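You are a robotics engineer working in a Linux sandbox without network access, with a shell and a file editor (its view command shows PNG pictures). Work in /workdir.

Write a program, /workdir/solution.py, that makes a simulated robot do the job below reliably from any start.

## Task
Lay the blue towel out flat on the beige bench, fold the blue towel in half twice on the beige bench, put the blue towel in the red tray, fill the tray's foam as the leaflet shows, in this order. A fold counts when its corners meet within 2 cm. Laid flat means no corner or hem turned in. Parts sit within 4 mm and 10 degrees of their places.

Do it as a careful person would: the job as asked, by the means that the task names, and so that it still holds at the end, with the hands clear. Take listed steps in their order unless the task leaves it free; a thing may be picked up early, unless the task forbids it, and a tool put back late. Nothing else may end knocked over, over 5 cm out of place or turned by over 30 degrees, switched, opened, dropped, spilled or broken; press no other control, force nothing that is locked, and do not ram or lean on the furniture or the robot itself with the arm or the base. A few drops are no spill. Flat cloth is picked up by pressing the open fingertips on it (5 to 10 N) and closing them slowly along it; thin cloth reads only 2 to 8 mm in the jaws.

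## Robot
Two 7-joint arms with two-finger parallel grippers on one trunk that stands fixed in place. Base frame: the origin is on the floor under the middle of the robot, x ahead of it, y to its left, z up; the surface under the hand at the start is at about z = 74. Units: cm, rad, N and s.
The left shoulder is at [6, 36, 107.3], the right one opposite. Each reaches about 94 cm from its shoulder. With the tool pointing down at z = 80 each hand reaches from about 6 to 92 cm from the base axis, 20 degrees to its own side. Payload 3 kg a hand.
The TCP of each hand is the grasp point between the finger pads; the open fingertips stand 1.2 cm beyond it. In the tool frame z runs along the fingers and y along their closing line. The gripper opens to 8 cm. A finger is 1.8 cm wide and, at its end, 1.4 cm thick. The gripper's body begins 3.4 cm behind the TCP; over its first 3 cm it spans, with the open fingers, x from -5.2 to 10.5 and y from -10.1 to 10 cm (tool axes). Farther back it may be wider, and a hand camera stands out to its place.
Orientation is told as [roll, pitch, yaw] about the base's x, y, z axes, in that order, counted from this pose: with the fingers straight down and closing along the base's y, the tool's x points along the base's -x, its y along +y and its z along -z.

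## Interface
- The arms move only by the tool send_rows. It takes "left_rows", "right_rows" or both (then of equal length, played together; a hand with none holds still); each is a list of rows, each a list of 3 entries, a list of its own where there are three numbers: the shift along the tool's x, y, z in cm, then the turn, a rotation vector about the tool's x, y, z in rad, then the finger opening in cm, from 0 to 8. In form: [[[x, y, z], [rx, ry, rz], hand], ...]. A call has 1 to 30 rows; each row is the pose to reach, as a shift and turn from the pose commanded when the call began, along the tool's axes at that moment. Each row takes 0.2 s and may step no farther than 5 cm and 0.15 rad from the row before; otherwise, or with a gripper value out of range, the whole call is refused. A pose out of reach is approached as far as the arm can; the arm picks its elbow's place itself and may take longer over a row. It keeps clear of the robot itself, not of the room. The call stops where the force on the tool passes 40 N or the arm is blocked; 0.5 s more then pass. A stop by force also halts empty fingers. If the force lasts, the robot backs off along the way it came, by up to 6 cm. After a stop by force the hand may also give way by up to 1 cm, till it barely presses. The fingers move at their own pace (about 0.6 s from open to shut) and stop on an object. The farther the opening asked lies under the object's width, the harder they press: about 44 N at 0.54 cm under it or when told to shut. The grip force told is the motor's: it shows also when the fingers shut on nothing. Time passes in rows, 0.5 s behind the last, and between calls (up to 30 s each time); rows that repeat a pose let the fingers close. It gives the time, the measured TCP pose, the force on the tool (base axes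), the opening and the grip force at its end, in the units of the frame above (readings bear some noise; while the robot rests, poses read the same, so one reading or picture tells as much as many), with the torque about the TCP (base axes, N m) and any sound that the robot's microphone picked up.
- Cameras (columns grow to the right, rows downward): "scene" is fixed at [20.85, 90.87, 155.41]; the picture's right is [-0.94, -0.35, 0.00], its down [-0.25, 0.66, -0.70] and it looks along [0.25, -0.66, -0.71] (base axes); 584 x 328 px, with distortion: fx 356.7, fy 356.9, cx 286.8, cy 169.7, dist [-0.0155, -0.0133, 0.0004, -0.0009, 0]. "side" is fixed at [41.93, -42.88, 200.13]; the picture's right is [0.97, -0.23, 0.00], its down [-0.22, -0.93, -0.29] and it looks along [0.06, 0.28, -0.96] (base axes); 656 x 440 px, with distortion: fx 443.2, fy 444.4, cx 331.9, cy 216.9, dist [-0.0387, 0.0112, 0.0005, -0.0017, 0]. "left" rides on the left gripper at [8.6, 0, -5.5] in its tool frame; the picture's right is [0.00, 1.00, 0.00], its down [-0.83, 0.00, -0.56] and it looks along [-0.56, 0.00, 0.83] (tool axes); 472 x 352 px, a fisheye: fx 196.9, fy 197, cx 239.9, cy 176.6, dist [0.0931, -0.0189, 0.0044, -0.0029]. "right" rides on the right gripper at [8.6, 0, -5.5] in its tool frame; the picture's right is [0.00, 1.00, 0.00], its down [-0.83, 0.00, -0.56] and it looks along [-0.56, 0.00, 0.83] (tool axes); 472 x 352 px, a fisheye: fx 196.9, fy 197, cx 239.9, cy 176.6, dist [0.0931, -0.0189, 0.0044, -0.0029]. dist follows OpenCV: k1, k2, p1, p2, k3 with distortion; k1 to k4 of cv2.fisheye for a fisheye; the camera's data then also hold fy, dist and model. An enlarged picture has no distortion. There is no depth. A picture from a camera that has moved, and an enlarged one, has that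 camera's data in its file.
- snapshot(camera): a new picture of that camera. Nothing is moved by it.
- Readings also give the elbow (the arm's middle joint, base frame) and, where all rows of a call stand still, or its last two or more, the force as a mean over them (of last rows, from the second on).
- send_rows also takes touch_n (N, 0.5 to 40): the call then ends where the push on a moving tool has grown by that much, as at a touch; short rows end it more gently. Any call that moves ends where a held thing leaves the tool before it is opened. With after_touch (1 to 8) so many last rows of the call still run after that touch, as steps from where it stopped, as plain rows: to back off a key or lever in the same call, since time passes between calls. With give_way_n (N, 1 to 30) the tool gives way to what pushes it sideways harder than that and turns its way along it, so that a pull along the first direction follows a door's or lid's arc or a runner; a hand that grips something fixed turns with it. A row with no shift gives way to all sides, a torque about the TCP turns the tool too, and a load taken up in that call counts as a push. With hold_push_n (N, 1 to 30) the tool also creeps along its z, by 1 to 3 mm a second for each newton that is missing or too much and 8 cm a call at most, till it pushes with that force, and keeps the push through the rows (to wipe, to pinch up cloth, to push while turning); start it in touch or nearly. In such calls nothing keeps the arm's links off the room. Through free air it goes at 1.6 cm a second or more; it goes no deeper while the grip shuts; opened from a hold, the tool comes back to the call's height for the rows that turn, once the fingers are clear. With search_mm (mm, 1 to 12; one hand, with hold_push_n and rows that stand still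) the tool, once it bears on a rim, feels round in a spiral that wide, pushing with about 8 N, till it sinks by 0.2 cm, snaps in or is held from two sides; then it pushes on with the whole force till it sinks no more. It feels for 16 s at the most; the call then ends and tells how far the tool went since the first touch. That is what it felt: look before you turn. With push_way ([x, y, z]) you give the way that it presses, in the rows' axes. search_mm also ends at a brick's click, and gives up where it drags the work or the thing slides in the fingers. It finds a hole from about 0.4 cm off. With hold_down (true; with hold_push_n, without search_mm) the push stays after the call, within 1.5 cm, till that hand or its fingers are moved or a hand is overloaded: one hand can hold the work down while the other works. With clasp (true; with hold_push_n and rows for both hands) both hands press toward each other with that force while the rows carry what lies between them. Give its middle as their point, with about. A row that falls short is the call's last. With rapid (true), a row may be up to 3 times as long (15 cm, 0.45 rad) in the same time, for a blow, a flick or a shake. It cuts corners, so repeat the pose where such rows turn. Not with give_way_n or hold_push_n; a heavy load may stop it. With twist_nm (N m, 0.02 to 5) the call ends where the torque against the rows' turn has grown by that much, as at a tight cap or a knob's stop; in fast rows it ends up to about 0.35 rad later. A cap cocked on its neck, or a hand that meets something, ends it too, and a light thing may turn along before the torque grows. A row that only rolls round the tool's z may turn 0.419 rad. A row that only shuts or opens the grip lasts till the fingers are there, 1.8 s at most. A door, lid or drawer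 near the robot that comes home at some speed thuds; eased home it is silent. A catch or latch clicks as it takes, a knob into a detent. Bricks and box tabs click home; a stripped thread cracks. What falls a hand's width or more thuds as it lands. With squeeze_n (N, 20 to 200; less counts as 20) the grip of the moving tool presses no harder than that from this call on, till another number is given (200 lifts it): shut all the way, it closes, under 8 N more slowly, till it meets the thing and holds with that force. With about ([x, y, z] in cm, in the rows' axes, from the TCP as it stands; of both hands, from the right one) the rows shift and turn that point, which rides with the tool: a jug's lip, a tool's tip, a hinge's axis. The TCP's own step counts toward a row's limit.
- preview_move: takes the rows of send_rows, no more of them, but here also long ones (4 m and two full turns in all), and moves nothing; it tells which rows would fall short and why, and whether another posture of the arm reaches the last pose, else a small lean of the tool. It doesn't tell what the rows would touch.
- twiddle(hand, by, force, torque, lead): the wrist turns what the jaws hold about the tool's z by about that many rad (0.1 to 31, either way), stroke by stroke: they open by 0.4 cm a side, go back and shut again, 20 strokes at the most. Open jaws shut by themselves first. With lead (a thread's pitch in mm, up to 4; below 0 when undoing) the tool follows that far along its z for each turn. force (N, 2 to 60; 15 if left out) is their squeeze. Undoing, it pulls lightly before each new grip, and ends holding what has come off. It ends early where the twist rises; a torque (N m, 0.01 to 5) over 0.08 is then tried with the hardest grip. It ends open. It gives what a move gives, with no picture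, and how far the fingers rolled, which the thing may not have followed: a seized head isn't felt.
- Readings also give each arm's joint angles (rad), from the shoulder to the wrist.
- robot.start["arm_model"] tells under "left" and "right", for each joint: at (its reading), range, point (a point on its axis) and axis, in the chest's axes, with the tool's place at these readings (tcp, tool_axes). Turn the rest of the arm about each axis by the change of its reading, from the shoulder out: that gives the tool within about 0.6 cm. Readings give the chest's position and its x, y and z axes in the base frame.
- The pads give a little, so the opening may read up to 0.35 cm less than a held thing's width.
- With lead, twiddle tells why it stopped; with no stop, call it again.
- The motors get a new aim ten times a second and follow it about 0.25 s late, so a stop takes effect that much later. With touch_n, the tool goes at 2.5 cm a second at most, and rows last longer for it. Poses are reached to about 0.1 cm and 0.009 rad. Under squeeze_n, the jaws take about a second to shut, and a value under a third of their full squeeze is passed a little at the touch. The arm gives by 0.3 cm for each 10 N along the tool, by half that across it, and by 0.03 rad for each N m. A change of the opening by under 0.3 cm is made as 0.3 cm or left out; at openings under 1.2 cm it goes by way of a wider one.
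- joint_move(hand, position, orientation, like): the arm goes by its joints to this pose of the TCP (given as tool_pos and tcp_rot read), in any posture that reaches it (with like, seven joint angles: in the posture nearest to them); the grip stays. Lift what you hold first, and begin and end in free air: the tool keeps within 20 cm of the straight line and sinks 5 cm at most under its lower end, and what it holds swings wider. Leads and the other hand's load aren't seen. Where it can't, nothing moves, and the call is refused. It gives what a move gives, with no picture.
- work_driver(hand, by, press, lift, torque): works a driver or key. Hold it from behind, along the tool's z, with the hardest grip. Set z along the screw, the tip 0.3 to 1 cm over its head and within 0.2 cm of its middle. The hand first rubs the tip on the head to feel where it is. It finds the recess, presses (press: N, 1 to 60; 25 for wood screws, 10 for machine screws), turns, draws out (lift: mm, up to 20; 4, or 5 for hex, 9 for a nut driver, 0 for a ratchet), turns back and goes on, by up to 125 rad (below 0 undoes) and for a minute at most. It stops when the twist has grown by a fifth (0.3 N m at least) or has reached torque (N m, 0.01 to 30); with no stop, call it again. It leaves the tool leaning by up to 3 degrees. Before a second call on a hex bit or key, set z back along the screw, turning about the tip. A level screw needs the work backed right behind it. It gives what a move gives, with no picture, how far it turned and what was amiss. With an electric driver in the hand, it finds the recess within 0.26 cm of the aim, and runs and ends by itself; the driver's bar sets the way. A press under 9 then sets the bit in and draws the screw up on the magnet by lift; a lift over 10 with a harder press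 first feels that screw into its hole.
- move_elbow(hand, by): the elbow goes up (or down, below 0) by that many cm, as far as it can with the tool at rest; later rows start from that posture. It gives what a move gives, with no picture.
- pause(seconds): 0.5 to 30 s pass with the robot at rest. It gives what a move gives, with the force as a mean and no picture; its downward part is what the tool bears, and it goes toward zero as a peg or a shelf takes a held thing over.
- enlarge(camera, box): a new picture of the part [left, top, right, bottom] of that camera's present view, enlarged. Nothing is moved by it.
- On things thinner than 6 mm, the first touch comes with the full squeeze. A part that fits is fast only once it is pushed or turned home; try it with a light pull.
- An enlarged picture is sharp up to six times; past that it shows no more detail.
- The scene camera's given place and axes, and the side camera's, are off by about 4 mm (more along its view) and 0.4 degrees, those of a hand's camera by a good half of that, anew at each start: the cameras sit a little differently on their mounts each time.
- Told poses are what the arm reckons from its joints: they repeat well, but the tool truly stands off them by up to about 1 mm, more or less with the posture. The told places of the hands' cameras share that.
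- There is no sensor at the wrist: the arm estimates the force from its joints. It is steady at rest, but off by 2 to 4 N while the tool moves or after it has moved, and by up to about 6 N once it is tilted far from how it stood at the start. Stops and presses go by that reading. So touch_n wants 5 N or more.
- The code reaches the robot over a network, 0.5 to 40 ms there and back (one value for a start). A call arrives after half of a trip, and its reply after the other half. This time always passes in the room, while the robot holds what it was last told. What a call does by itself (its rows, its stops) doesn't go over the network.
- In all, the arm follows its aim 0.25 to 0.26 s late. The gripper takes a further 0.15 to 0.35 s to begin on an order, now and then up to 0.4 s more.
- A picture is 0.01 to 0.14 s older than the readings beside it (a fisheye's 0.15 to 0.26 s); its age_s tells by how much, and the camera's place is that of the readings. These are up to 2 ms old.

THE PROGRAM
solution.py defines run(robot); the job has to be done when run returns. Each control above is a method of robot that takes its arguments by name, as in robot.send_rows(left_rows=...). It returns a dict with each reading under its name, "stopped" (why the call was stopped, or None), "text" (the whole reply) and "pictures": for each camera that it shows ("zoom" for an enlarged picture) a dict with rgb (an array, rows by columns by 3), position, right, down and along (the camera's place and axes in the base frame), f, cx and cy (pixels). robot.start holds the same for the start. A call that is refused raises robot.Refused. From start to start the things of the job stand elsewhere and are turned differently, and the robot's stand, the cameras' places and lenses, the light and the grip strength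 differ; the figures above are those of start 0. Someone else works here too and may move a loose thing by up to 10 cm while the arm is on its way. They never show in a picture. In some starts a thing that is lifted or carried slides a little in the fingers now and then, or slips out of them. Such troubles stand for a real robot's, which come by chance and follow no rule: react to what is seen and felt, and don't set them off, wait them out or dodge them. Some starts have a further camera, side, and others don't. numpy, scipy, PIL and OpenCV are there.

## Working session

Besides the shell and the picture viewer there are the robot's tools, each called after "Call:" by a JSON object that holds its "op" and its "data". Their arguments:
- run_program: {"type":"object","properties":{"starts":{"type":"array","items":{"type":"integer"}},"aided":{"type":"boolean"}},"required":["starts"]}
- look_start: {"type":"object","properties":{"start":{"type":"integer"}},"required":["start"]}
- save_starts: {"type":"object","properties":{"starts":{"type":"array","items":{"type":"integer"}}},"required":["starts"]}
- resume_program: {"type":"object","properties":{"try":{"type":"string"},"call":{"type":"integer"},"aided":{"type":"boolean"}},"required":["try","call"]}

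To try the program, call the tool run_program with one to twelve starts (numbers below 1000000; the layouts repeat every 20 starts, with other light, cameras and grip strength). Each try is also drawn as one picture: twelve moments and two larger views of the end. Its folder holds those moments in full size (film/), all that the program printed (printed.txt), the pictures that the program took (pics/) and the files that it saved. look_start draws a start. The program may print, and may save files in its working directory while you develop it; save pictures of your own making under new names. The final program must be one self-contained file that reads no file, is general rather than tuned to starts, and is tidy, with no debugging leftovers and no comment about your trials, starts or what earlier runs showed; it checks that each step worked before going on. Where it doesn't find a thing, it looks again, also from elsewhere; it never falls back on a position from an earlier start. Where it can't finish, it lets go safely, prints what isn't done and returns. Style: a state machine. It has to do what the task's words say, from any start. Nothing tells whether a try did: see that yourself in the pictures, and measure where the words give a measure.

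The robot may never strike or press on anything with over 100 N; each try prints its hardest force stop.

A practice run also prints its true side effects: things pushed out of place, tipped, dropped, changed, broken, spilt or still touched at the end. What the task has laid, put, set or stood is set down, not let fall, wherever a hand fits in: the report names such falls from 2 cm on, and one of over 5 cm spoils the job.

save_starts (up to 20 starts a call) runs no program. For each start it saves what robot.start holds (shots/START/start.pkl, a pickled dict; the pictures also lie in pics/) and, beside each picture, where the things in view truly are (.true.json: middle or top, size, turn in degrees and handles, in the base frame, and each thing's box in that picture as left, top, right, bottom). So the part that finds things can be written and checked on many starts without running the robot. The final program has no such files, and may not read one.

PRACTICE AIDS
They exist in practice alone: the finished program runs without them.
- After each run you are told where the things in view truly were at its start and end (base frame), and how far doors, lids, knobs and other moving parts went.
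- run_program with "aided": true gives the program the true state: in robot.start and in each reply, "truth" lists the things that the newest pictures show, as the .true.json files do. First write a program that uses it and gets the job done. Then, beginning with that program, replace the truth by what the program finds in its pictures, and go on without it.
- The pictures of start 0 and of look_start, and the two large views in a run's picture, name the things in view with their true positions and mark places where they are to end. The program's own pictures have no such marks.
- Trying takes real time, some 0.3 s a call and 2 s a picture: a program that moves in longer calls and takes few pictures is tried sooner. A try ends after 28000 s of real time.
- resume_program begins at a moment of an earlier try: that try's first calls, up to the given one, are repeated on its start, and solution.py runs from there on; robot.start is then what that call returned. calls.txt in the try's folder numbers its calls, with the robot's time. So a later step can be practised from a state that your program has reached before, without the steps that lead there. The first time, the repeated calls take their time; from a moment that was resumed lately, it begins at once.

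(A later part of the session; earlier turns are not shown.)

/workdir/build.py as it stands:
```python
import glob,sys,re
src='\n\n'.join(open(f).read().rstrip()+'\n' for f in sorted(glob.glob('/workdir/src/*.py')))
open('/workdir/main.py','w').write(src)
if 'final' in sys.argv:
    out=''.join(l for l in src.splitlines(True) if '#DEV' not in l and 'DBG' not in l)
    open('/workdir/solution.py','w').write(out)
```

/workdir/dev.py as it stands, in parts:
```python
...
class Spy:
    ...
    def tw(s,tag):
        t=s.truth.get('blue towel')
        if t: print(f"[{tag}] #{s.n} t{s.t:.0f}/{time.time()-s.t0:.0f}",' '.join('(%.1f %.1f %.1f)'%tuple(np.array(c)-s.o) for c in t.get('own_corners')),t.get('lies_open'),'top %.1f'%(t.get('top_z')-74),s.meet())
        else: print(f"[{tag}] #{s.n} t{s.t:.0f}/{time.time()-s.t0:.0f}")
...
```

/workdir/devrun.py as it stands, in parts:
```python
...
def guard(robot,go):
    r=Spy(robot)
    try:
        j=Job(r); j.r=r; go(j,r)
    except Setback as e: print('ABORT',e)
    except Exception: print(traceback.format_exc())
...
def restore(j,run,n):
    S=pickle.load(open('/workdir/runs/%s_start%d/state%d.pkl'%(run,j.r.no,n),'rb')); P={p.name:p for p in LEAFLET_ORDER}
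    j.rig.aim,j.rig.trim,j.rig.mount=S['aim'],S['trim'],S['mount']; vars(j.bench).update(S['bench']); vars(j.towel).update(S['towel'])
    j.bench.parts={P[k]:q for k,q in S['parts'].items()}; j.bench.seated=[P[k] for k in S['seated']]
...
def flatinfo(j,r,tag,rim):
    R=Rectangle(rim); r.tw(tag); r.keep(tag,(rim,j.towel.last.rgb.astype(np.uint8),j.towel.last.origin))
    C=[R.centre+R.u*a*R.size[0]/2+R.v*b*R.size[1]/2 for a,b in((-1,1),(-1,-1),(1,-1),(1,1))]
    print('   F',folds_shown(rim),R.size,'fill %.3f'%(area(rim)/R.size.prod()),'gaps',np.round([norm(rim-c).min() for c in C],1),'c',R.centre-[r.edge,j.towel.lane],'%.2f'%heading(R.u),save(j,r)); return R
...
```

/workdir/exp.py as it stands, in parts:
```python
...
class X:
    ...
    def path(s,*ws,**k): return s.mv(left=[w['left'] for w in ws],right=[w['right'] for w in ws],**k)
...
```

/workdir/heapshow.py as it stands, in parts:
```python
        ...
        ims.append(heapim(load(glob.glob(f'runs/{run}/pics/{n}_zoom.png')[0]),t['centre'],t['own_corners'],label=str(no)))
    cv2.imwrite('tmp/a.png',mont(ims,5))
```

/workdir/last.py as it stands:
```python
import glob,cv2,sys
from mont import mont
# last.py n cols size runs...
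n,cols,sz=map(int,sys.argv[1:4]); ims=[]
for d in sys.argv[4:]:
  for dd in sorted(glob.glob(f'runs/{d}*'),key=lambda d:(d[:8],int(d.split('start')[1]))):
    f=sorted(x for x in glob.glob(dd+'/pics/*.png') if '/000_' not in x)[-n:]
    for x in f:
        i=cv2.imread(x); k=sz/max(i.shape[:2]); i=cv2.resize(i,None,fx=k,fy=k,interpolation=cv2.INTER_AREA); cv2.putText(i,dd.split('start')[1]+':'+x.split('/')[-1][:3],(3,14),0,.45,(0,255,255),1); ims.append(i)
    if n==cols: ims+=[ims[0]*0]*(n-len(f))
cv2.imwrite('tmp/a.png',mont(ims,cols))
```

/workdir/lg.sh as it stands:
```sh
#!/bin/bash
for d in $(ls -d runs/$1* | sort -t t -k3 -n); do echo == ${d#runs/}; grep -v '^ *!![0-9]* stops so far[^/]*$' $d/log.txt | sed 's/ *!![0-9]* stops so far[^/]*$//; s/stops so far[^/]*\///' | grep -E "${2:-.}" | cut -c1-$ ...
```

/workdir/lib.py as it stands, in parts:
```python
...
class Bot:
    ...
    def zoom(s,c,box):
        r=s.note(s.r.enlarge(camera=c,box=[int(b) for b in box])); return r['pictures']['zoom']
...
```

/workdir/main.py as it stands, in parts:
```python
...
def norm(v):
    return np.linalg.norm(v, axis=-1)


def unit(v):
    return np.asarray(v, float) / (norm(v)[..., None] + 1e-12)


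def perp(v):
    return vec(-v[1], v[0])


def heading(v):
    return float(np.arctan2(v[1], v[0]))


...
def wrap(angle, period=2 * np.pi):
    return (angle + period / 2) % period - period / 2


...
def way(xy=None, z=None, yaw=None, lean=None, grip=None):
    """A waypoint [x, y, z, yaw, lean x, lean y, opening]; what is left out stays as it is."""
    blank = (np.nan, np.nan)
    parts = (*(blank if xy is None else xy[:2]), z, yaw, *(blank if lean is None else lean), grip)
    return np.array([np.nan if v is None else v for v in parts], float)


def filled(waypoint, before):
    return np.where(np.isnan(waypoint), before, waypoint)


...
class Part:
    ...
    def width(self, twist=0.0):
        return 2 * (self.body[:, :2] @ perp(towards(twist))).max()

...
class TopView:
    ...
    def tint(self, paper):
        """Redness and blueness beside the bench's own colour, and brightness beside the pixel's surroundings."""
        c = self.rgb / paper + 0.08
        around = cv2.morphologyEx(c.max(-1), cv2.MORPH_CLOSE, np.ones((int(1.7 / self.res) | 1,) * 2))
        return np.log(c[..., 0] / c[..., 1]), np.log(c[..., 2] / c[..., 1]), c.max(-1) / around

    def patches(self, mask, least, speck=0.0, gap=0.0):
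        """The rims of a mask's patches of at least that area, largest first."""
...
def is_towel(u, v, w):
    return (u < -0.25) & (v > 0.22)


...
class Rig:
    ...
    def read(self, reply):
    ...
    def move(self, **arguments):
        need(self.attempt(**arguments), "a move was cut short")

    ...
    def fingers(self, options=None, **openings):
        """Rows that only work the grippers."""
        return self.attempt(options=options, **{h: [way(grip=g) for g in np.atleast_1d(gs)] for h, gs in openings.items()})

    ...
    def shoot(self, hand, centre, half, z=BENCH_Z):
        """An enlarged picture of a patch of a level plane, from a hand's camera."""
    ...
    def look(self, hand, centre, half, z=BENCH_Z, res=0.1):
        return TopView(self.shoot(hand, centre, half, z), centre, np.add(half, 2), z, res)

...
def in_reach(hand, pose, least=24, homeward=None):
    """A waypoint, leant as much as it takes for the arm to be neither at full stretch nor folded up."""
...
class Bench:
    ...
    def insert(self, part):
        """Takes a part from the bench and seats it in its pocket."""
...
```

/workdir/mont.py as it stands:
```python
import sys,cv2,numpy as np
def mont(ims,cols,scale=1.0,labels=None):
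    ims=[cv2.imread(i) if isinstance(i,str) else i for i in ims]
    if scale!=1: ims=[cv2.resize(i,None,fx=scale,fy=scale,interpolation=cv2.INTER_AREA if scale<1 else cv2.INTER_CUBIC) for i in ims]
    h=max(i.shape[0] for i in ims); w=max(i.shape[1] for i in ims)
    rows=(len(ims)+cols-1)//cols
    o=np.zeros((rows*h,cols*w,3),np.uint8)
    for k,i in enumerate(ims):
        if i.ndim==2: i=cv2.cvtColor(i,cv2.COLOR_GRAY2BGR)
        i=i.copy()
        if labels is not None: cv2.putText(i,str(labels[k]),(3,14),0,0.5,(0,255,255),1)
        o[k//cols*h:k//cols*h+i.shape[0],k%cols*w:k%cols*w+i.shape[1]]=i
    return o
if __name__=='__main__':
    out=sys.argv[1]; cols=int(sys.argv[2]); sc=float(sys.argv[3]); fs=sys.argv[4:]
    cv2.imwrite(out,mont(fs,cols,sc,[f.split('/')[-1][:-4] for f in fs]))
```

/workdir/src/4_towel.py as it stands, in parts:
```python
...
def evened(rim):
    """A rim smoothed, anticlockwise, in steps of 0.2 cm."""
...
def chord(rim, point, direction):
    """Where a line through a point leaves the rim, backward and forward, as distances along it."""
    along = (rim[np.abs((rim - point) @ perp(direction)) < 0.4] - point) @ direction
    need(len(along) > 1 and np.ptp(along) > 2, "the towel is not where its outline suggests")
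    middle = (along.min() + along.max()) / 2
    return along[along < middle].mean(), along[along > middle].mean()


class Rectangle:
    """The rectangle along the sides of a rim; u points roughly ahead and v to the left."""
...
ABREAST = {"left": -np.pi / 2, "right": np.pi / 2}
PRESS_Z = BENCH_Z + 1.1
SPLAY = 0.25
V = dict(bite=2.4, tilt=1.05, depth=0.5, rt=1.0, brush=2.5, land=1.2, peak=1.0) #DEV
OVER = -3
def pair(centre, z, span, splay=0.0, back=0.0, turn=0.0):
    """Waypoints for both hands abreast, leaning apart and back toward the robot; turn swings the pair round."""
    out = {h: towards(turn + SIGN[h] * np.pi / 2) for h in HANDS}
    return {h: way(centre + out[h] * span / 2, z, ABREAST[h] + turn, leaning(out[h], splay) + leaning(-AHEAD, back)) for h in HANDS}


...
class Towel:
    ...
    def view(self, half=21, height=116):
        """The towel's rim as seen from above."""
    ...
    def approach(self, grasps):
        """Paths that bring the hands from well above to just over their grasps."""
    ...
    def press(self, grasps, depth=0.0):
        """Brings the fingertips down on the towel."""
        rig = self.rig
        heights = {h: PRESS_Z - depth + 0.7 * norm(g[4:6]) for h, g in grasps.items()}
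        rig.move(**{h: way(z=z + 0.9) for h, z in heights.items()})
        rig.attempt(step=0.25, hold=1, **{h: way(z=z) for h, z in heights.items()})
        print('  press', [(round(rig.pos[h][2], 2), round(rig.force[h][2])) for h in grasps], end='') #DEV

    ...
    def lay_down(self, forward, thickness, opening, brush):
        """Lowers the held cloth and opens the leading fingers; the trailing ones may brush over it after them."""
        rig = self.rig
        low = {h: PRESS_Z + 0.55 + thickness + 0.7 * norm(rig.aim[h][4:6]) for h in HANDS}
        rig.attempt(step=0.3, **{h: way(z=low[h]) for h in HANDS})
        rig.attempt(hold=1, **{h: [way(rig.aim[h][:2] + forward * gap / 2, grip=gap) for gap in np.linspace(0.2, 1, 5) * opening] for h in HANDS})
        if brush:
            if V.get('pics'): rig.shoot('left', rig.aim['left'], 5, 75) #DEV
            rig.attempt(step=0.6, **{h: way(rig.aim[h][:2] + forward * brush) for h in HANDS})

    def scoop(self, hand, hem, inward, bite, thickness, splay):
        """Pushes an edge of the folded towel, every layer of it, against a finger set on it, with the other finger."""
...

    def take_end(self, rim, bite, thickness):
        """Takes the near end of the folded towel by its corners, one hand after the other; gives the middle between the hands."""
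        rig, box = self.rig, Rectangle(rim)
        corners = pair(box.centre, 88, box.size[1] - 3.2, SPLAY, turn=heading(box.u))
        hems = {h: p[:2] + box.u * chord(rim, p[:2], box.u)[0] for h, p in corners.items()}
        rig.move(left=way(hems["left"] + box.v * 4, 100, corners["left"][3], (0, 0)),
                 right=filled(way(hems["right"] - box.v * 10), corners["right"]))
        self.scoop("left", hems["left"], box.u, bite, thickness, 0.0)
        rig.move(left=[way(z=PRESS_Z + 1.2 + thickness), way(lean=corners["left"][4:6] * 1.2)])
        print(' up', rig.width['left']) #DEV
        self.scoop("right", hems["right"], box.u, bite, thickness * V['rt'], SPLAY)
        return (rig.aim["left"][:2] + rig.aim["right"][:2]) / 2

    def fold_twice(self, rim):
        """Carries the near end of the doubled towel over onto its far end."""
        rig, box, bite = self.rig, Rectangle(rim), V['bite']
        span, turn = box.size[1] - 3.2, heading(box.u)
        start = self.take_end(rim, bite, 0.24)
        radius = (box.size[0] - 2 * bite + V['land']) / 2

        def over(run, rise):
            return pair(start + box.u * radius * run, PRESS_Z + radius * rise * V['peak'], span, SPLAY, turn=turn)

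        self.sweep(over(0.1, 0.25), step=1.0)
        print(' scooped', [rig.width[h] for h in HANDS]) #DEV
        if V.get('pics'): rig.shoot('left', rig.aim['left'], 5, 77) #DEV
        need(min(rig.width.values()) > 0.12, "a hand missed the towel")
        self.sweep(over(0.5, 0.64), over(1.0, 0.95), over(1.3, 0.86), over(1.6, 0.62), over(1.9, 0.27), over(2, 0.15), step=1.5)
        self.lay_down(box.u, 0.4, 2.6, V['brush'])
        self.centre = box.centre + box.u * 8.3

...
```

```bash
cd /workdir; ./lg.sh 051 | grep -v '^@\|^\[heap\|^\[laid\|   F None \[2\|drawn\|  hem ' | cut -c1-200
```

```text
== 051_start164
take l bit 0.0 [68.8 24.2 77.2 -0.2  0.   0. ] 0.0 set 0.03 2.17
take l gre 0.2 [65.  15.4 78.  -1.3  0.   0. ] -1.1 set 0.08 4.75
take l gre 1.5 [65.  19.5 76.7 -1.7  0.  -0. ] -3.1   !!42 stopped in row 6 (left hand): the held thing left the tool
SETBACK a move was cut short
take l gre 1.6 [63.1 22.5 76.7 -0.8  0.   0. ] -3.1 set 0.01 4.83
  press [(75.41, 6), (75.38, 4)] lifted [0.27, 0.19]
  span 29.0 [ 2  0  1  4  4  3 12]
[flat] #104 t167/397 (35.5 29.2 0.5) (35.8 -4.0 0.1) (2.0 -4.9 0.1) (1.8 28.9 0.1) 1.0 top 0.5 
   F 0 [33.55 33.16] fill 1.003 gaps [0.2 0.1 0.3 0. ] c [18.74 -0.41] 0.00 @104 t167
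  press [(75.39, 5), (75.45, 5)] lifted [0.27, 0.95]
  span 31.8 [1 5 2 8]
[fold1] #122 t201/582 (34.5 27.0 0.1) (35.8 23.1 0.1) (2.0 23.8 0.1) (0.8 24.2 0.1) 0.53 top 1.7 meet 4.1
   F 1 [33.75 17.23] fill 0.996 gaps [1.1 0.1 0.6 0.6] c [18.32  4.97] 0.05 @122 t201
  press 75.36 8 shut 75.47 8 0.19 up 0.19
  press 75.56 2 shut 75.68 1 0.8 scooped [0.19, 0.23]
  !!139 right hand: row 2 (row 2: the arm is stretched; short by 0.6 cm and 0.0 rad)
[fold2] #142 t237/819 (34.0 27.2 0.1) (35.8 23.1 0.1) (21.5 15.9 2.1) (35.1 25.8 0.8) 0.28 top 3.2 meet 2.8
   F 2 [16.5  18.03] fill 0.990 gaps [0.3 0.3 0.9 1.1] c [27.62  5.24] 0.05 @142 t237
[berth] #154 t259/877 (34.0 27.2 0.1) (35.8 23.1 0.1) (21.5 15.9 2.1) (35.1 25.8 0.8) 0.28 top 3.2 meet 2.8
   F 2 [16.49 18.01] fill 0.991 gaps [0.3 0.3 0.9 1.1] c [27.63  5.33] 0.05 @154 t259
  press 75.51 7 shut 75.58 9 0.38 up 0.34
  press 75.7 5 shut 75.76 6 0.38 lifted [0.34, 0.38]
[stowed] #173 t297/1142 (26.1 1.1 0.5) (24.2 -3.0 0.5) (26.8 -0.3 0.8) (26.0 0.6 0.8) 0.27 top 4.1 MEET 4.5
   F None [16.92 18.5 ] fill 0.969 gaps [1.2 1.1 1.7 0.9] c [ 18.33 -20.34] -0.00 @173 t297
== 051_start165
take l oil 0.6 [51.1 11.4 78.3 -3.9 -0.5 -0.5] 1.0   !!22 left hand: row 2 (row 2: joint 6, 7 at its end; short by 1.4 cm and 0.017 rad)
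SETBACK a finger met something by the oil bottle
take l oil 0.5 [51.1 11.4 78.3 -3.9 -0.5 -0.5] 1.0   !!35 left hand: row 3 (row 3: joint 3, 7 at its end; short by 0.3 cm and 0.175 rad)
SETBACK a move was cut short
take l oil 0.0 [51.1 11.5 78.3 -3.7 -0.4 -0.6] 1.0   !!48 left hand: row 3 (row 3: joint 3, 7 at its end; short by 0.2 cm and 0.087 rad)
SETBACK a move was cut short
ABORT a move was cut short
== 051_start171
take l thr 1.7 [33.4  8.7 77.8 -0.3  0.   0. ] -0.3 set 0.06 2.21
  press [(75.41, 8), (75.37, 4)] lifted [0.92, 0.23]
  span 28.0 [1 3 1 2 2 8]
[flat] #71 t123/313 (34.8 29.8 0.4) (35.2 -3.4 0.1) (1.3 -3.7 0.1) (1.3 29.7 0.2) 1.0 top 0.6 
   F 0 [33.4  33.16] fill 0.999 gaps [0.3 0.3 0.3 0.2] c [18.45  0.07] -0.00 @71 t123
  press [(75.43, 7), (75.41, 6)] lifted [0.23, 0.3]
  span 31.6 [-1  1  3 10]
  !!85 left hand: row 5 (row 5: the arm is stretched; short by 0.6 cm and 0.0 rad)
[fold1] #88 t164/452 (35.1 20.4 0.2) (35.1 20.0 0.1) (1.8 18.6 2.0) (1.9 20.3 1.5) 0.53 top 2.0 meet 1.7
   F 1 [33.67 16.66] fill 0.998 gaps [0.3 0.1 0.1 0.4] c [18.68 -0.77] 0.00 @88 t164
  press 75.38 16 shut 75.43 15 0.25 up 0.25
  press 75.55 9  !!97 stopped in row 6 (right hand):  limit at 40 N
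 shut 75.54 10 0.18 scooped [0.25, 0.18]
[fold2] #108 t201/697 (35.0 20.4 0.2) (35.1 19.9 0.1) (37.6 19.6 0.4) (38.5 20.3 0.1) 0.28 top 2.5 MEET 3.5
   F 2 [17.98 17.  ] fill 0.983 gaps [0.2 0.7 1.6 0.3] c [29.55 -0.89] -0.00 @108 t201
[berth] #120 t222/755 (35.0 20.4 0.2) (35.1 19.9 0.1) (37.6 19.6 0.4) (38.5 20.3 0.1) 0.28 top 2.5 MEET 3.5
   F 2 [17.99 17.03] fill 0.982 gaps [0.2 0.6 1.6 0.3] c [29.61 -0.96] -0.00 @120 t222
  press 75.53 12 shut 75.57 12 0.39 up 0.39
  press 75.69 5 shut 75.83 8 0.53 lifted [0.39, 0.35]
  !!137 left hand: row 4 (row 4: the arm would meet the other arm; short by 3.3 cm and 0.052 rad)
ABORT a move was cut short
== 051_start172
take l air 2.1 [63.8 12.  77.2  1.  -0.   0. ] -0.3 set -0.03 2.04
take l ear 1.8 [56.2 15.1 77.   0.7 -0.   0. ] 0.0 set -0.05 2.58
  press [(75.41, 6), (75.41, 6)] lifted [0.27, 1.29]
  span 29.0 [ 0  1 -1 -1 -2 -1  6]
[flat] #78 t125/315 (34.8 30.2 0.1) (35.5 -3.3 0.1) (1.6 -4.0 0.1) (1.4 29.1 0.1) 1.0 top 0.5 
   F 0 [33.23 33.  ] fill 1.000 gaps [0.6 0.1 0.4 0.1] c [18.51 -0.05] 0.00 @78 t125
  press [(75.46, 5), (75.44, 5)] lifted [0.3, 0.27]
  span 31.4 [1 0 2 6]
[fold1] #95 t164/457 (35.5 24.6 0.1) (35.5 24.0 0.1) (1.6 24.1 0.1) (2.0 24.3 0.2) 0.5 top 1.5 meet 0.6
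   F 1 [33.4  16.55] fill 1.000 gaps [0.5 0.2 0.1 0.4] c [18.94  3.26] -0.01 @95 t164
  press 75.42 6 shut 75.45 6 0.48 up 0.21
  press 75.57 7 shut 75.62 6 0.57 scooped [0.21, 0.27]
[fold2] #115 t201/693 (35.1 24.5 0.2) (35.5 24.0 0.1) (30.3 21.7 0.5) (35.6 23.3 1.7) 0.26 top 2.8 MEET 5.6
   F 2 [16.53 16.74] fill 0.998 gaps [0.1 0.3 0.4 0.8] c [28.4   3.05] -0.01 @115 t201
[berth] #127 t223/755 (35.1 24.5 0.2) (35.5 24.0 0.1) (30.3 21.7 0.5) (35.6 23.3 1.7) 0.26 top 2.8 MEET 5.6
   F 2 [16.56 16.76] fill 0.998 gaps [0.2 0.3 0.4 0.8] c [28.5  2.9] -0.02 @127 t223
  press 75.57 9 shut 75.71 10 1.32 up 1.29
  press 75.73 6 shut 75.9 8 1.26 lifted [1.29, 1.26]
[stowed] #147 t261/1027 (29.5 -6.4 0.6) (25.0 -2.3 0.9) (28.1 -2.9 0.6) (29.6 -6.8 2.9) 0.23 top 4.6 MEET 6.5
   F None [18.4  14.88] fill 0.980 gaps [0.4 1.1 1.9 2.5] c [ 21.24 -21.83] -0.12 @147 t261
== 051_start173
  press [(75.36, 6), (75.37, 7)] lifted [0.23, 0.23]
  span 27.0 [1 1 1 2 8]
[flat] #56 t94/275 (35.3 29.4 0.5) (35.8 -4.1 0.1) (1.9 -4.4 0.1) (2.0 29.0 0.1) 1.0 top 0.6 
   F 0 [33.31 33.1 ] fill 1.001 gaps [0.3 0.1 0.2 0.2] c [18.9   0.02] -0.00 @56 t94
  press [(75.58, 6), (75.4, 6)] lifted [0.23, 0.23]
  span 31.4 [0 0 2 6]
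  !!70 left hand: row 4 (row 4: the arm is stretched; short by 0.6 cm and 0.0 rad)
[fold1] #73 t132/388 (36.1 24.1 0.2) (35.8 23.2 0.1) (2.0 23.6 0.2) (2.5 24.1 0.1) 0.52 top 1.6 meet 1.0
   F 1 [33.65 16.66] fill 0.998 gaps [0.6 0.  0.2 0.4] c [19.25  3.57] -0.00 @73 t132
  press 75.39 19  !!77 stopped in row 3 (left hand):  limit at 40 N
 shut 75.47 1 2.24 up 0.23
  press 75.55 10 shut 75.55 8 0.17 scooped [0.23, 0.17]
[fold2] #93 t172/628 (34.8 25.1 0.1) (35.8 23.0 0.1) (21.2 12.7 3.2) (34.5 23.7 1.3) 0.25 top 4.4 meet 1.4
   F 2 [16.7  16.81] fill 0.991 gaps [0.6 0.6 1.  1.3] c [28.33  4.02] 0.05 @93 t172
[berth] #105 t194/686 (34.8 25.1 0.1) (35.8 23.0 0.1) (21.2 12.7 3.2) (34.5 23.7 1.3) 0.25 top 4.4 meet 1.4
   F 2 [16.72 16.85] fill 0.991 gaps [0.6 0.6 1.  1.3] c [28.4   4.01] 0.04 @105 t194
  press 75.55 10 shut 75.69 11 0.87 up 0.62
  press 75.69 6 shut 75.77 4 0.38 lifted [0.61, 0.36]
[stowed] #124 t231/986 (25.6 -0.5 0.5) (25.1 -2.7 0.5) (25.8 0.1 0.5) (25.3 -2.3 1.6) 0.25 top 3.5 MEET 2.9
   F 2 [15.59 17.35] fill 0.983 gaps [1.2 0.8 0.7 1.1] c [ 19.64 -20.79] 0.01 @124 t231
== 051_start178
take l oil 1.1 [31.9 32.4 78.3  1.3 -0.7  0.2] 0.8 set -0.01 3.1
take l thr 3.2 [41.4 29.7 77.8 -0.3  0.   0. ] 0.0 set -0.02 2.21
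take l ear 1.9 [47.1 24.5 77.   0.8 -0.   0. ] -1.6 set 0.05 2.56
  press [(75.36, 11), (75.4, 4)] lifted [0.23, 0.18]
  span 29.0 [-2  0 -1  0 -1  1 13]
[flat] #89 t165/367 (34.9 29.2 0.2) (35.5 -4.0 0.1) (1.7 -4.7 0.1) (1.5 28.8 0.1) 1.0 top 0.7 
   F 0 [33.46 33.16] fill 1.000 gaps [0.3 0.  0.3 0.4] c [18.66 -0.12] 0.00 @89 t165
  press [(75.4, 12), (75.43, 8)] lifted [0.29, 0.23]
  span 31.7 [ 1  2  3 10]
[fold1] #106 t202/570 (35.4 14.0 0.1) (35.6 13.1 0.1) (1.9 13.8 0.1) (1.9 13.9 0.2) 0.51 top 1.6 meet 0.9
   F 1 [33.56 16.61] fill 1.000 gaps [0.5 0.1 0.  0.4] c [18.83 -6.7 ] -0.01 @106 t202
  !!107 right hand: row 12 (row 12: joint 4 at its end; short by 0.8 cm and 0.035 rad)
ABORT a move was cut short
== 051_start179
take l thr 2.0 [58.7 24.6 77.8  0.5 -0.   0. ] 0.0 set 0.03 2.2
take l air 1.8 [56.5 19.8 77.2  1.2 -0.   0. ] -0.3 set 0.00 2.05
  !!59 stopped in row 16 (left hand):  limit at 43 N (hand on the other arm)
ABORT a move was cut short
== 051_start193
  press [(75.37, 7), (75.38, 5)] lifted [0.25, 0.19]
  span 27.0 [2 1 2 2 7]
[flat] #56 t96/257 (35.0 29.4 0.2) (35.5 -4.1 0.1) (1.8 -4.5 0.1) (1.5 28.8 0.1) 1.0 top 0.6 
   F 0 [33.62 33.39] fill 1.000 gaps [0.4 0.3 0.2 0.2] c [18.19 -0.03] 0.00 @56 t96
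not right left hand would fall short: row 10 (row 10: the arm would meet the other arm; short by 3.2 cm and 0.0 rad; another posture of the arm reaches the last pose)
right hand would fall short: row 7, 8, 9, 10, 11, 12 (row 7: joint 7 at its end (1 is at the shoulder); short by 0.4 cm and 0.663 rad; another 
  press [(75.42, 6), (75.38, 5)] lifted [0.25, 0.3]
  span 31.9 [3 5 3 8]
[fold1] #74 t133/376 (35.1 24.2 0.2) (35.2 23.7 0.1) (1.5 23.0 0.1) (1.6 23.2 0.2) 0.52 top 1.3 meet 0.5
   F 1 [33.77 16.78] fill 1.002 gaps [0.5 0.2 0.2 0.3] c [18.37  2.98] 0.02 @74 t133
  press 75.37 8 shut 75.55 11 0.82 up 0.17
  press 75.54 6 shut 75.65 10 0.44 scooped [0.17, 0.17]
[fold2] #94 t172/615 (34.6 24.1 0.2) (35.1 23.5 0.1) (24.4 12.6 0.6) (35.3 23.8 1.3) 0.25 top 3.7 meet 0.8
   F 2 [16.45 17.12] fill 1.005 gaps [0.4 0.1 0.4 0.3] c [27.78  2.99] 0.02 @94 t172
[berth] #106 t194/670 (34.6 24.1 0.2) (35.1 23.5 0.1) (24.4 12.6 0.6) (35.3 23.8 1.3) 0.25 top 3.7 meet 0.8
   F 2 [16.47 17.14] fill 1.005 gaps [0.4 0.1 0.5 0.3] c [27.82  2.99] 0.02 @106 t194
  press 75.52 7 shut 75.69 10 1.41 up 1.39
  press 75.7 4 shut 75.77 4 0.63 lifted [1.39, 0.61]
[stowed] #126 t231/931 (26.3 -2.3 0.5) (24.4 -1.4 0.5) (28.5 -0.4 0.9) (28.2 -0.6 0.7) 0.25 top 3.3 MEET 4.2
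   F 2 [16.76 17.05] fill 0.979 gaps [0.7 0.7 1.9 0.3] c [ 19.89 -20.78] -0.04 @126 t231
```

```bash
cd /workdir && python - <<'E'
import glob,cv2
from mont import mont
ims=[]
for n in (164,171,172,173,193):
    f=sorted(glob.glob(f'runs/051_start{n}/pics/*zoom.png'))
    f=f[-6:] if n!=171 else f[-5:]+f[-1:]
    for x in [f[0],f[1],f[2],f[5]]:
        i=cv2.imread(x); k=330/max(i.shape[:2]); i=cv2.resize(i,None,fx=k,fy=k,interpolation=cv2.INTER_AREA); cv2.putText(i,f'{n}:'+x.split('/')[-1][:3],(3,14),0,.45,(0,255,255),1); ims.append(i)
ims=[ims[4*c+r] for r in range(4) for c in range(5)]
cv2.imwrite('tmp/a.png',mont(ims,5))
E
```

```text
(no output)
```

View /workdir/tmp/a.png

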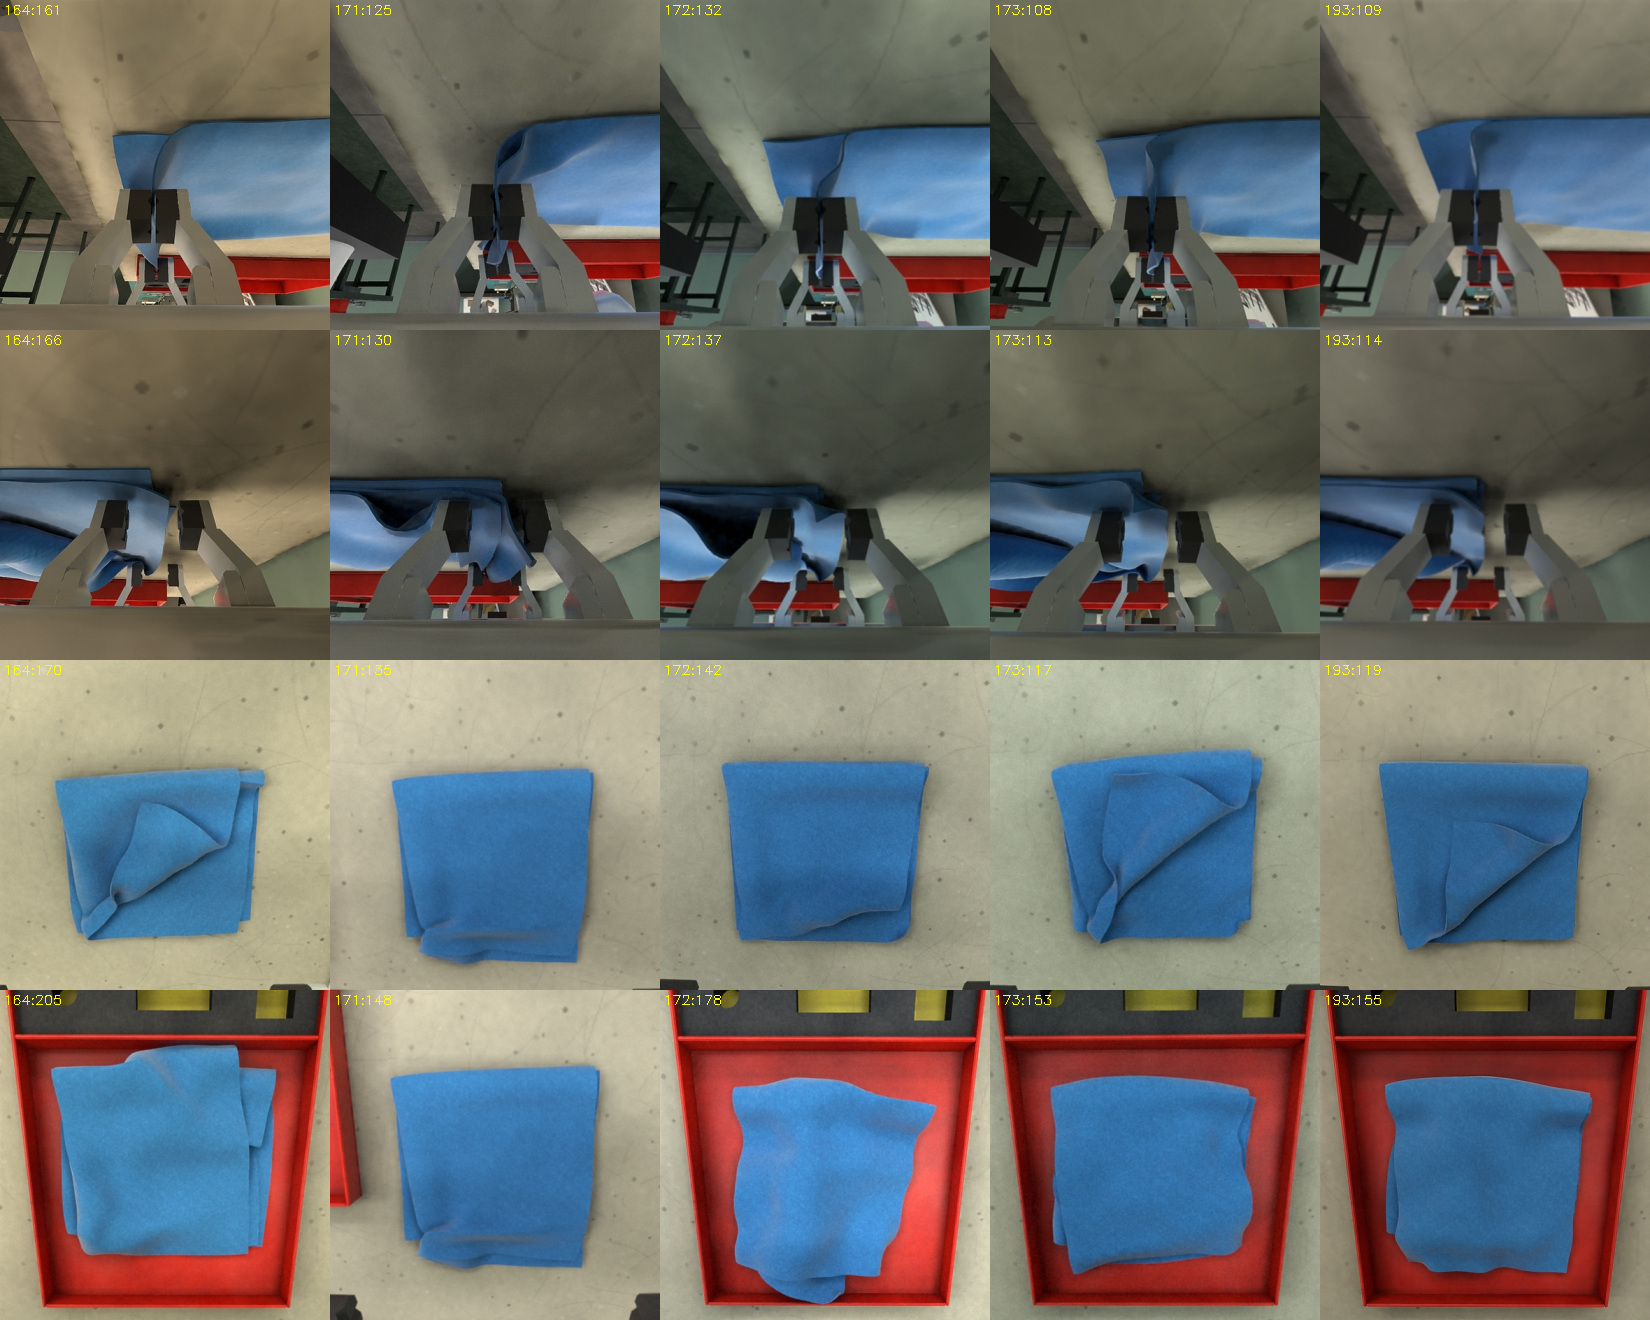

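```bash
cd /workdir && python - <<'E'
s=open('src/4_towel.py').read()
a=s.index('    def take_end'); b=s.index('    def fold_twice')
s=s[:a]+'''    def straddle(self, hand, rim, outward, depth):
        """Gathers a corner of the folded towel, every layer of it, between two fingers set on the bench beside it."""
        rig = self.rig
        tip = rim[(rim @ outward).argmax()]
        point = tip - outward * depth
        point = point + perp(outward) * np.mean(chord(rim[norm(rim - tip) < 8], point, perp(outward)))
        grasp = way(point, PRESS_Z, ABREAST[hand] + wrap(heading(-outward) - ABREAST[hand]), (0, 0), 2 * depth + 3.6)
        rig.move(**{hand: self.approach({hand: grasp})[hand][1:]})
        self.press({hand: grasp}, V['sd'])
        rig.fingers({"squeeze_n": 200}, **{hand: [*np.linspace(grasp[6], 1.4, 6)[1:], 0, 0, 0]})
        rig.fingers(**{hand: 0})
        print(' shut', rig.width[hand], end='') #DEV

    def take_end(self, rim, bite, thickness):
        """Takes the near end of the folded towel by its corners, one hand after the other; gives the middle between the hands."""
        rig, box = self.rig, Rectangle(rim)
        corners = pair(box.centre, 88, box.size[1] - 3.0, SPLAY, turn=heading(box.u))
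        hems = {h: p[:2] + box.u * chord(rim, p[:2], box.u)[0] for h, p in corners.items()}
        rig.move(left=way(hems["left"] + box.v * 4, 96, -np.pi / 4, (0, 0)),
                 right=in_reach("right", filled(way(hems["right"] + box.u * 8 - box.v * 10, 92), corners["right"]), 27))
        self.straddle("left", rim, unit(box.v - box.u), V['dd'])
        rig.move(left=[way(z=PRESS_Z + 1.0), way(hems["left"] + box.u * (bite - 0.3), PRESS_Z + 1.4, corners["left"][3], corners["left"][4:6] * 1.2)])
        print(' up', rig.width['left']) #DEV
        self.scoop("right", hems["right"], box.u, bite, thickness * V['rt'], SPLAY)
        return (rig.aim["left"][:2] + rig.aim["right"][:2]) / 2

'''+s[b:]
s=s.replace("land=1.2","land=0.6, sd=0.1, dd=1.8").replace("box.size[1] - 3.2, heading(box.u)\n        start","box.size[1] - 3.0, heading(box.u)\n        start")
s=s.replace('''            if V.get('pics'): rig.shoot('left', rig.aim['left'], 5, 75) #DEV
''','''            if V.get('pics'): rig.shoot('left', rig.aim['left'], 5, 75); rig.robot.tw('open') #DEV
''')
s=s.replace("self.lay_down(box.u, 0.4, 2.6, V['brush'])","self.lay_down(box.u, 0.6, 4.0, V['brush'])")
open('src/4_towel.py','w').write(s)
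E
python build.py; cat > solution.py <<'E'
import sys
sys.path.insert(0,'/workdir')
from devrun import *
def run(robot): guard(robot,go)
def go(j,r):
    t=j.towel; rig=j.rig; restore(j,'049',{153:72,158:106}[r.no]); main.V['pics']=1
    v=rig.look('right',t.centre,21,74.2); rim=evened(v.patches(is_towel(*v.tint(j.bench.paper['right'])),30)[0])
    t.fold_twice(rim); rim=t.view(13,105); flatinfo(j,r,'fold2',rim)
E
```

```text
(no output)
```

Call:
{"op": "resume_program", "data": {"try": "049_start153", "call": 72, "aided": true}}

```text
start 153: the program ran to its end; ended at 153 s after 15 calls; force stops 0; side effects: shift towel is still touched; picture: runs/052_start153/film.png
truly, at the start (base frame, cm): blue towel middle [61.5, -11.7, 75.9], its own corners [[65.2, -10.1, 74.1], [70.9, -15.6, 75.6], [65.6, -23.0, 75.1], [52.7, -3.4, 74.1]], 31% lying open; beige bench top [59.7, -7.0, 74.0], turned -90.0 degrees; red tray top [63.0, -39.0, 74.4], turned -90.0 degrees; grease tin middle [50.2, 22.5, 75.8], turned 7.0 degrees; oil bottle middle [42.0, 32.1, 78.3], turned -12.0 degrees; threadlock bottle middle [61.6, 21.7, 77.5], turned 20.0 degrees; bit case middle [49.5, 34.5, 76.1], turned -66.0 degrees; earplug case middle [62.0, 33.5, 76.0], turned 24.0 degrees; air coupling middle [41.5, 38.9, 76.1], turned 105.0 degrees; leaflet middle [75.8, 31.4, 88.3], turned -94.0 degrees; red tray middle [56.5, -39.0, 75.5], turned -90.0 degrees
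truly, at the end (base frame, cm): blue towel middle [53.8, -11.7, 74.9], its own corners [[67.8, -1.3, 74.2], [68.4, -2.2, 74.1], [41.1, -4.2, 77.7], [41.4, -4.9, 77.2]], 44% lying open; beige bench top [59.7, -7.0, 74.0], turned -90.0 degrees; red tray top [63.0, -46.4, 74.4], turned -90.0 degrees; grease tin middle [50.2, 22.5, 75.8], turned 7.0 degrees; oil bottle middle [42.0, 32.1, 78.3], turned -12.0 degrees; threadlock bottle middle [61.6, 21.7, 77.5], turned 20.0 degrees; bit case middle [49.5, 34.5, 76.1], turned -66.0 degrees; earplug case middle [62.0, 33.5, 76.0], turned 24.0 degrees; air coupling middle [41.5, 38.9, 76.1], turned 105.0 degrees; red tray middle [56.5, -46.3, 75.5], turned -90.0 degrees
```

```bash
cd /workdir; ./lg.sh 052 | cut -c1-220; python last.py 3 3 450 052
```

```text
== 052_start153
  press [(75.34, 9)] shut 0.7 up 0.36
  press 75.54 7 shut 75.54 7 0.0  !!13 stopped in row 3 (right hand): the held thing left the tool
ABORT a move was cut short
```

View /workdir/tmp/a.png

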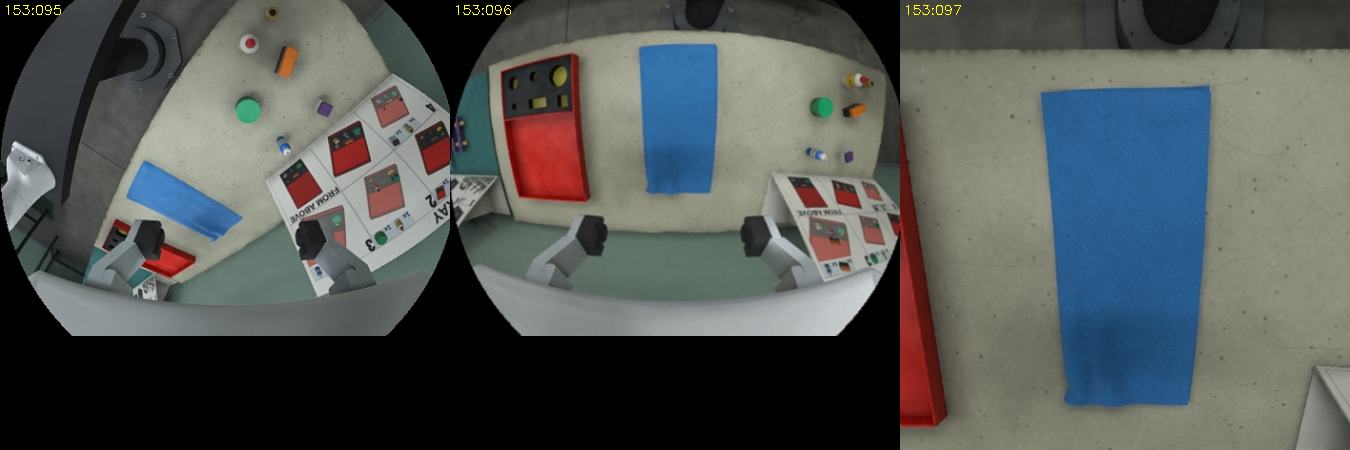

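```bash
cd /workdir && ls runs/052_start153/film; cat runs/052_start153/calls.log | sed 's/ q\[[^]]*\]//g' | cut -c1-220; python - <<'E'
import glob,cv2
from mont import mont
f=sorted(glob.glob('runs/052_start153/film/*'))
print(cv2.imread(f[0]).shape)
E
```

```text
00_128s.png
01_128s.png
02_135s.png
03_135s.png
04_135s.png
05_143s.png
06_143s.png
07_152s.png
08_152s.png
09_152s.png
10_153s.png
11_153s.png
1 enlarge camera=right box=[142,28,336,218]
2 send_rows  t130.8 |l12 [38.18,-1.84,95.96] [0.0,0.0,-0.78] w8.0 F[2.2,0.6,0.2] |r12 [46.73,-28.98,91.94] [0.0,-0.25,1.59] w7.96 F[-2.2,-2.1,1.3]
3 send_rows  t132.3 |l5 [39.57,-5.56,77.05] [0.0,0.0,-0.77] w7.2 F[-1.3,-1.9,2.3]
4 send_rows  t133.0 |l1 [39.62,-5.54,75.86] [0.0,0.0,-0.77] w7.2 F[-0.6,-2.1,1.8]
5 send_rows  t134.5 |l5 [39.61,-5.61,75.34] [0.01,-0.0,-0.77] w7.21 F[-1.2,2.6,8.9]
6 send_rows squeeze_n=200 t143.2 |l8 [39.79,-5.6,75.36] [0.0,-0.0,-0.76] w0.7 F[1.9,1.8,12.3]
7 send_rows  t143.9 |l1 [39.79,-5.6,75.36] [0.0,-0.0,-0.76] w0.7 F[1.9,1.6,12.6]
8 send_rows  t145.9 |l7 [40.31,-5.86,76.54] [-0.0,-0.3,-1.55] w0.36 F[-0.9,-1.0,1.7]
9 send_rows  t147.8 |r7 [39.26,-19.08,76.54] [-0.05,-0.25,1.6] w3.42 F[-0.4,-1.4,1.2]
10 send_rows  t149.5 |r6 [39.31,-19.2,75.54] [-0.04,-0.25,1.6] w3.42 F[-1.3,-2.6,6.6]
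11 send_rows squeeze_n=200 t151.6 |r8 [40.55,-19.2,75.54] [-0.12,-0.25,1.6] w0.0 F[-4.6,-3.0,7.2]
12 send_rows  t152.3 |r1 [40.55,-19.2,75.54] [-0.12,-0.25,1.6] w0.0 F[-4.0,-3.1,7.3]
13 send_rows  t153.3 |l4 [41.3,-5.83,77.94] [-0.0,-0.27,-1.55] w0.36 F[-0.2,-0.9,-0.1] |r4 [41.52,-19.16,77.45] [-0.04,-0.25,1.59] w0.0 F[-0.9,-0.4,-0.4] !! stopped in row 3 (right hand): the held thing left the tool; th
(400, 640, 3)
```

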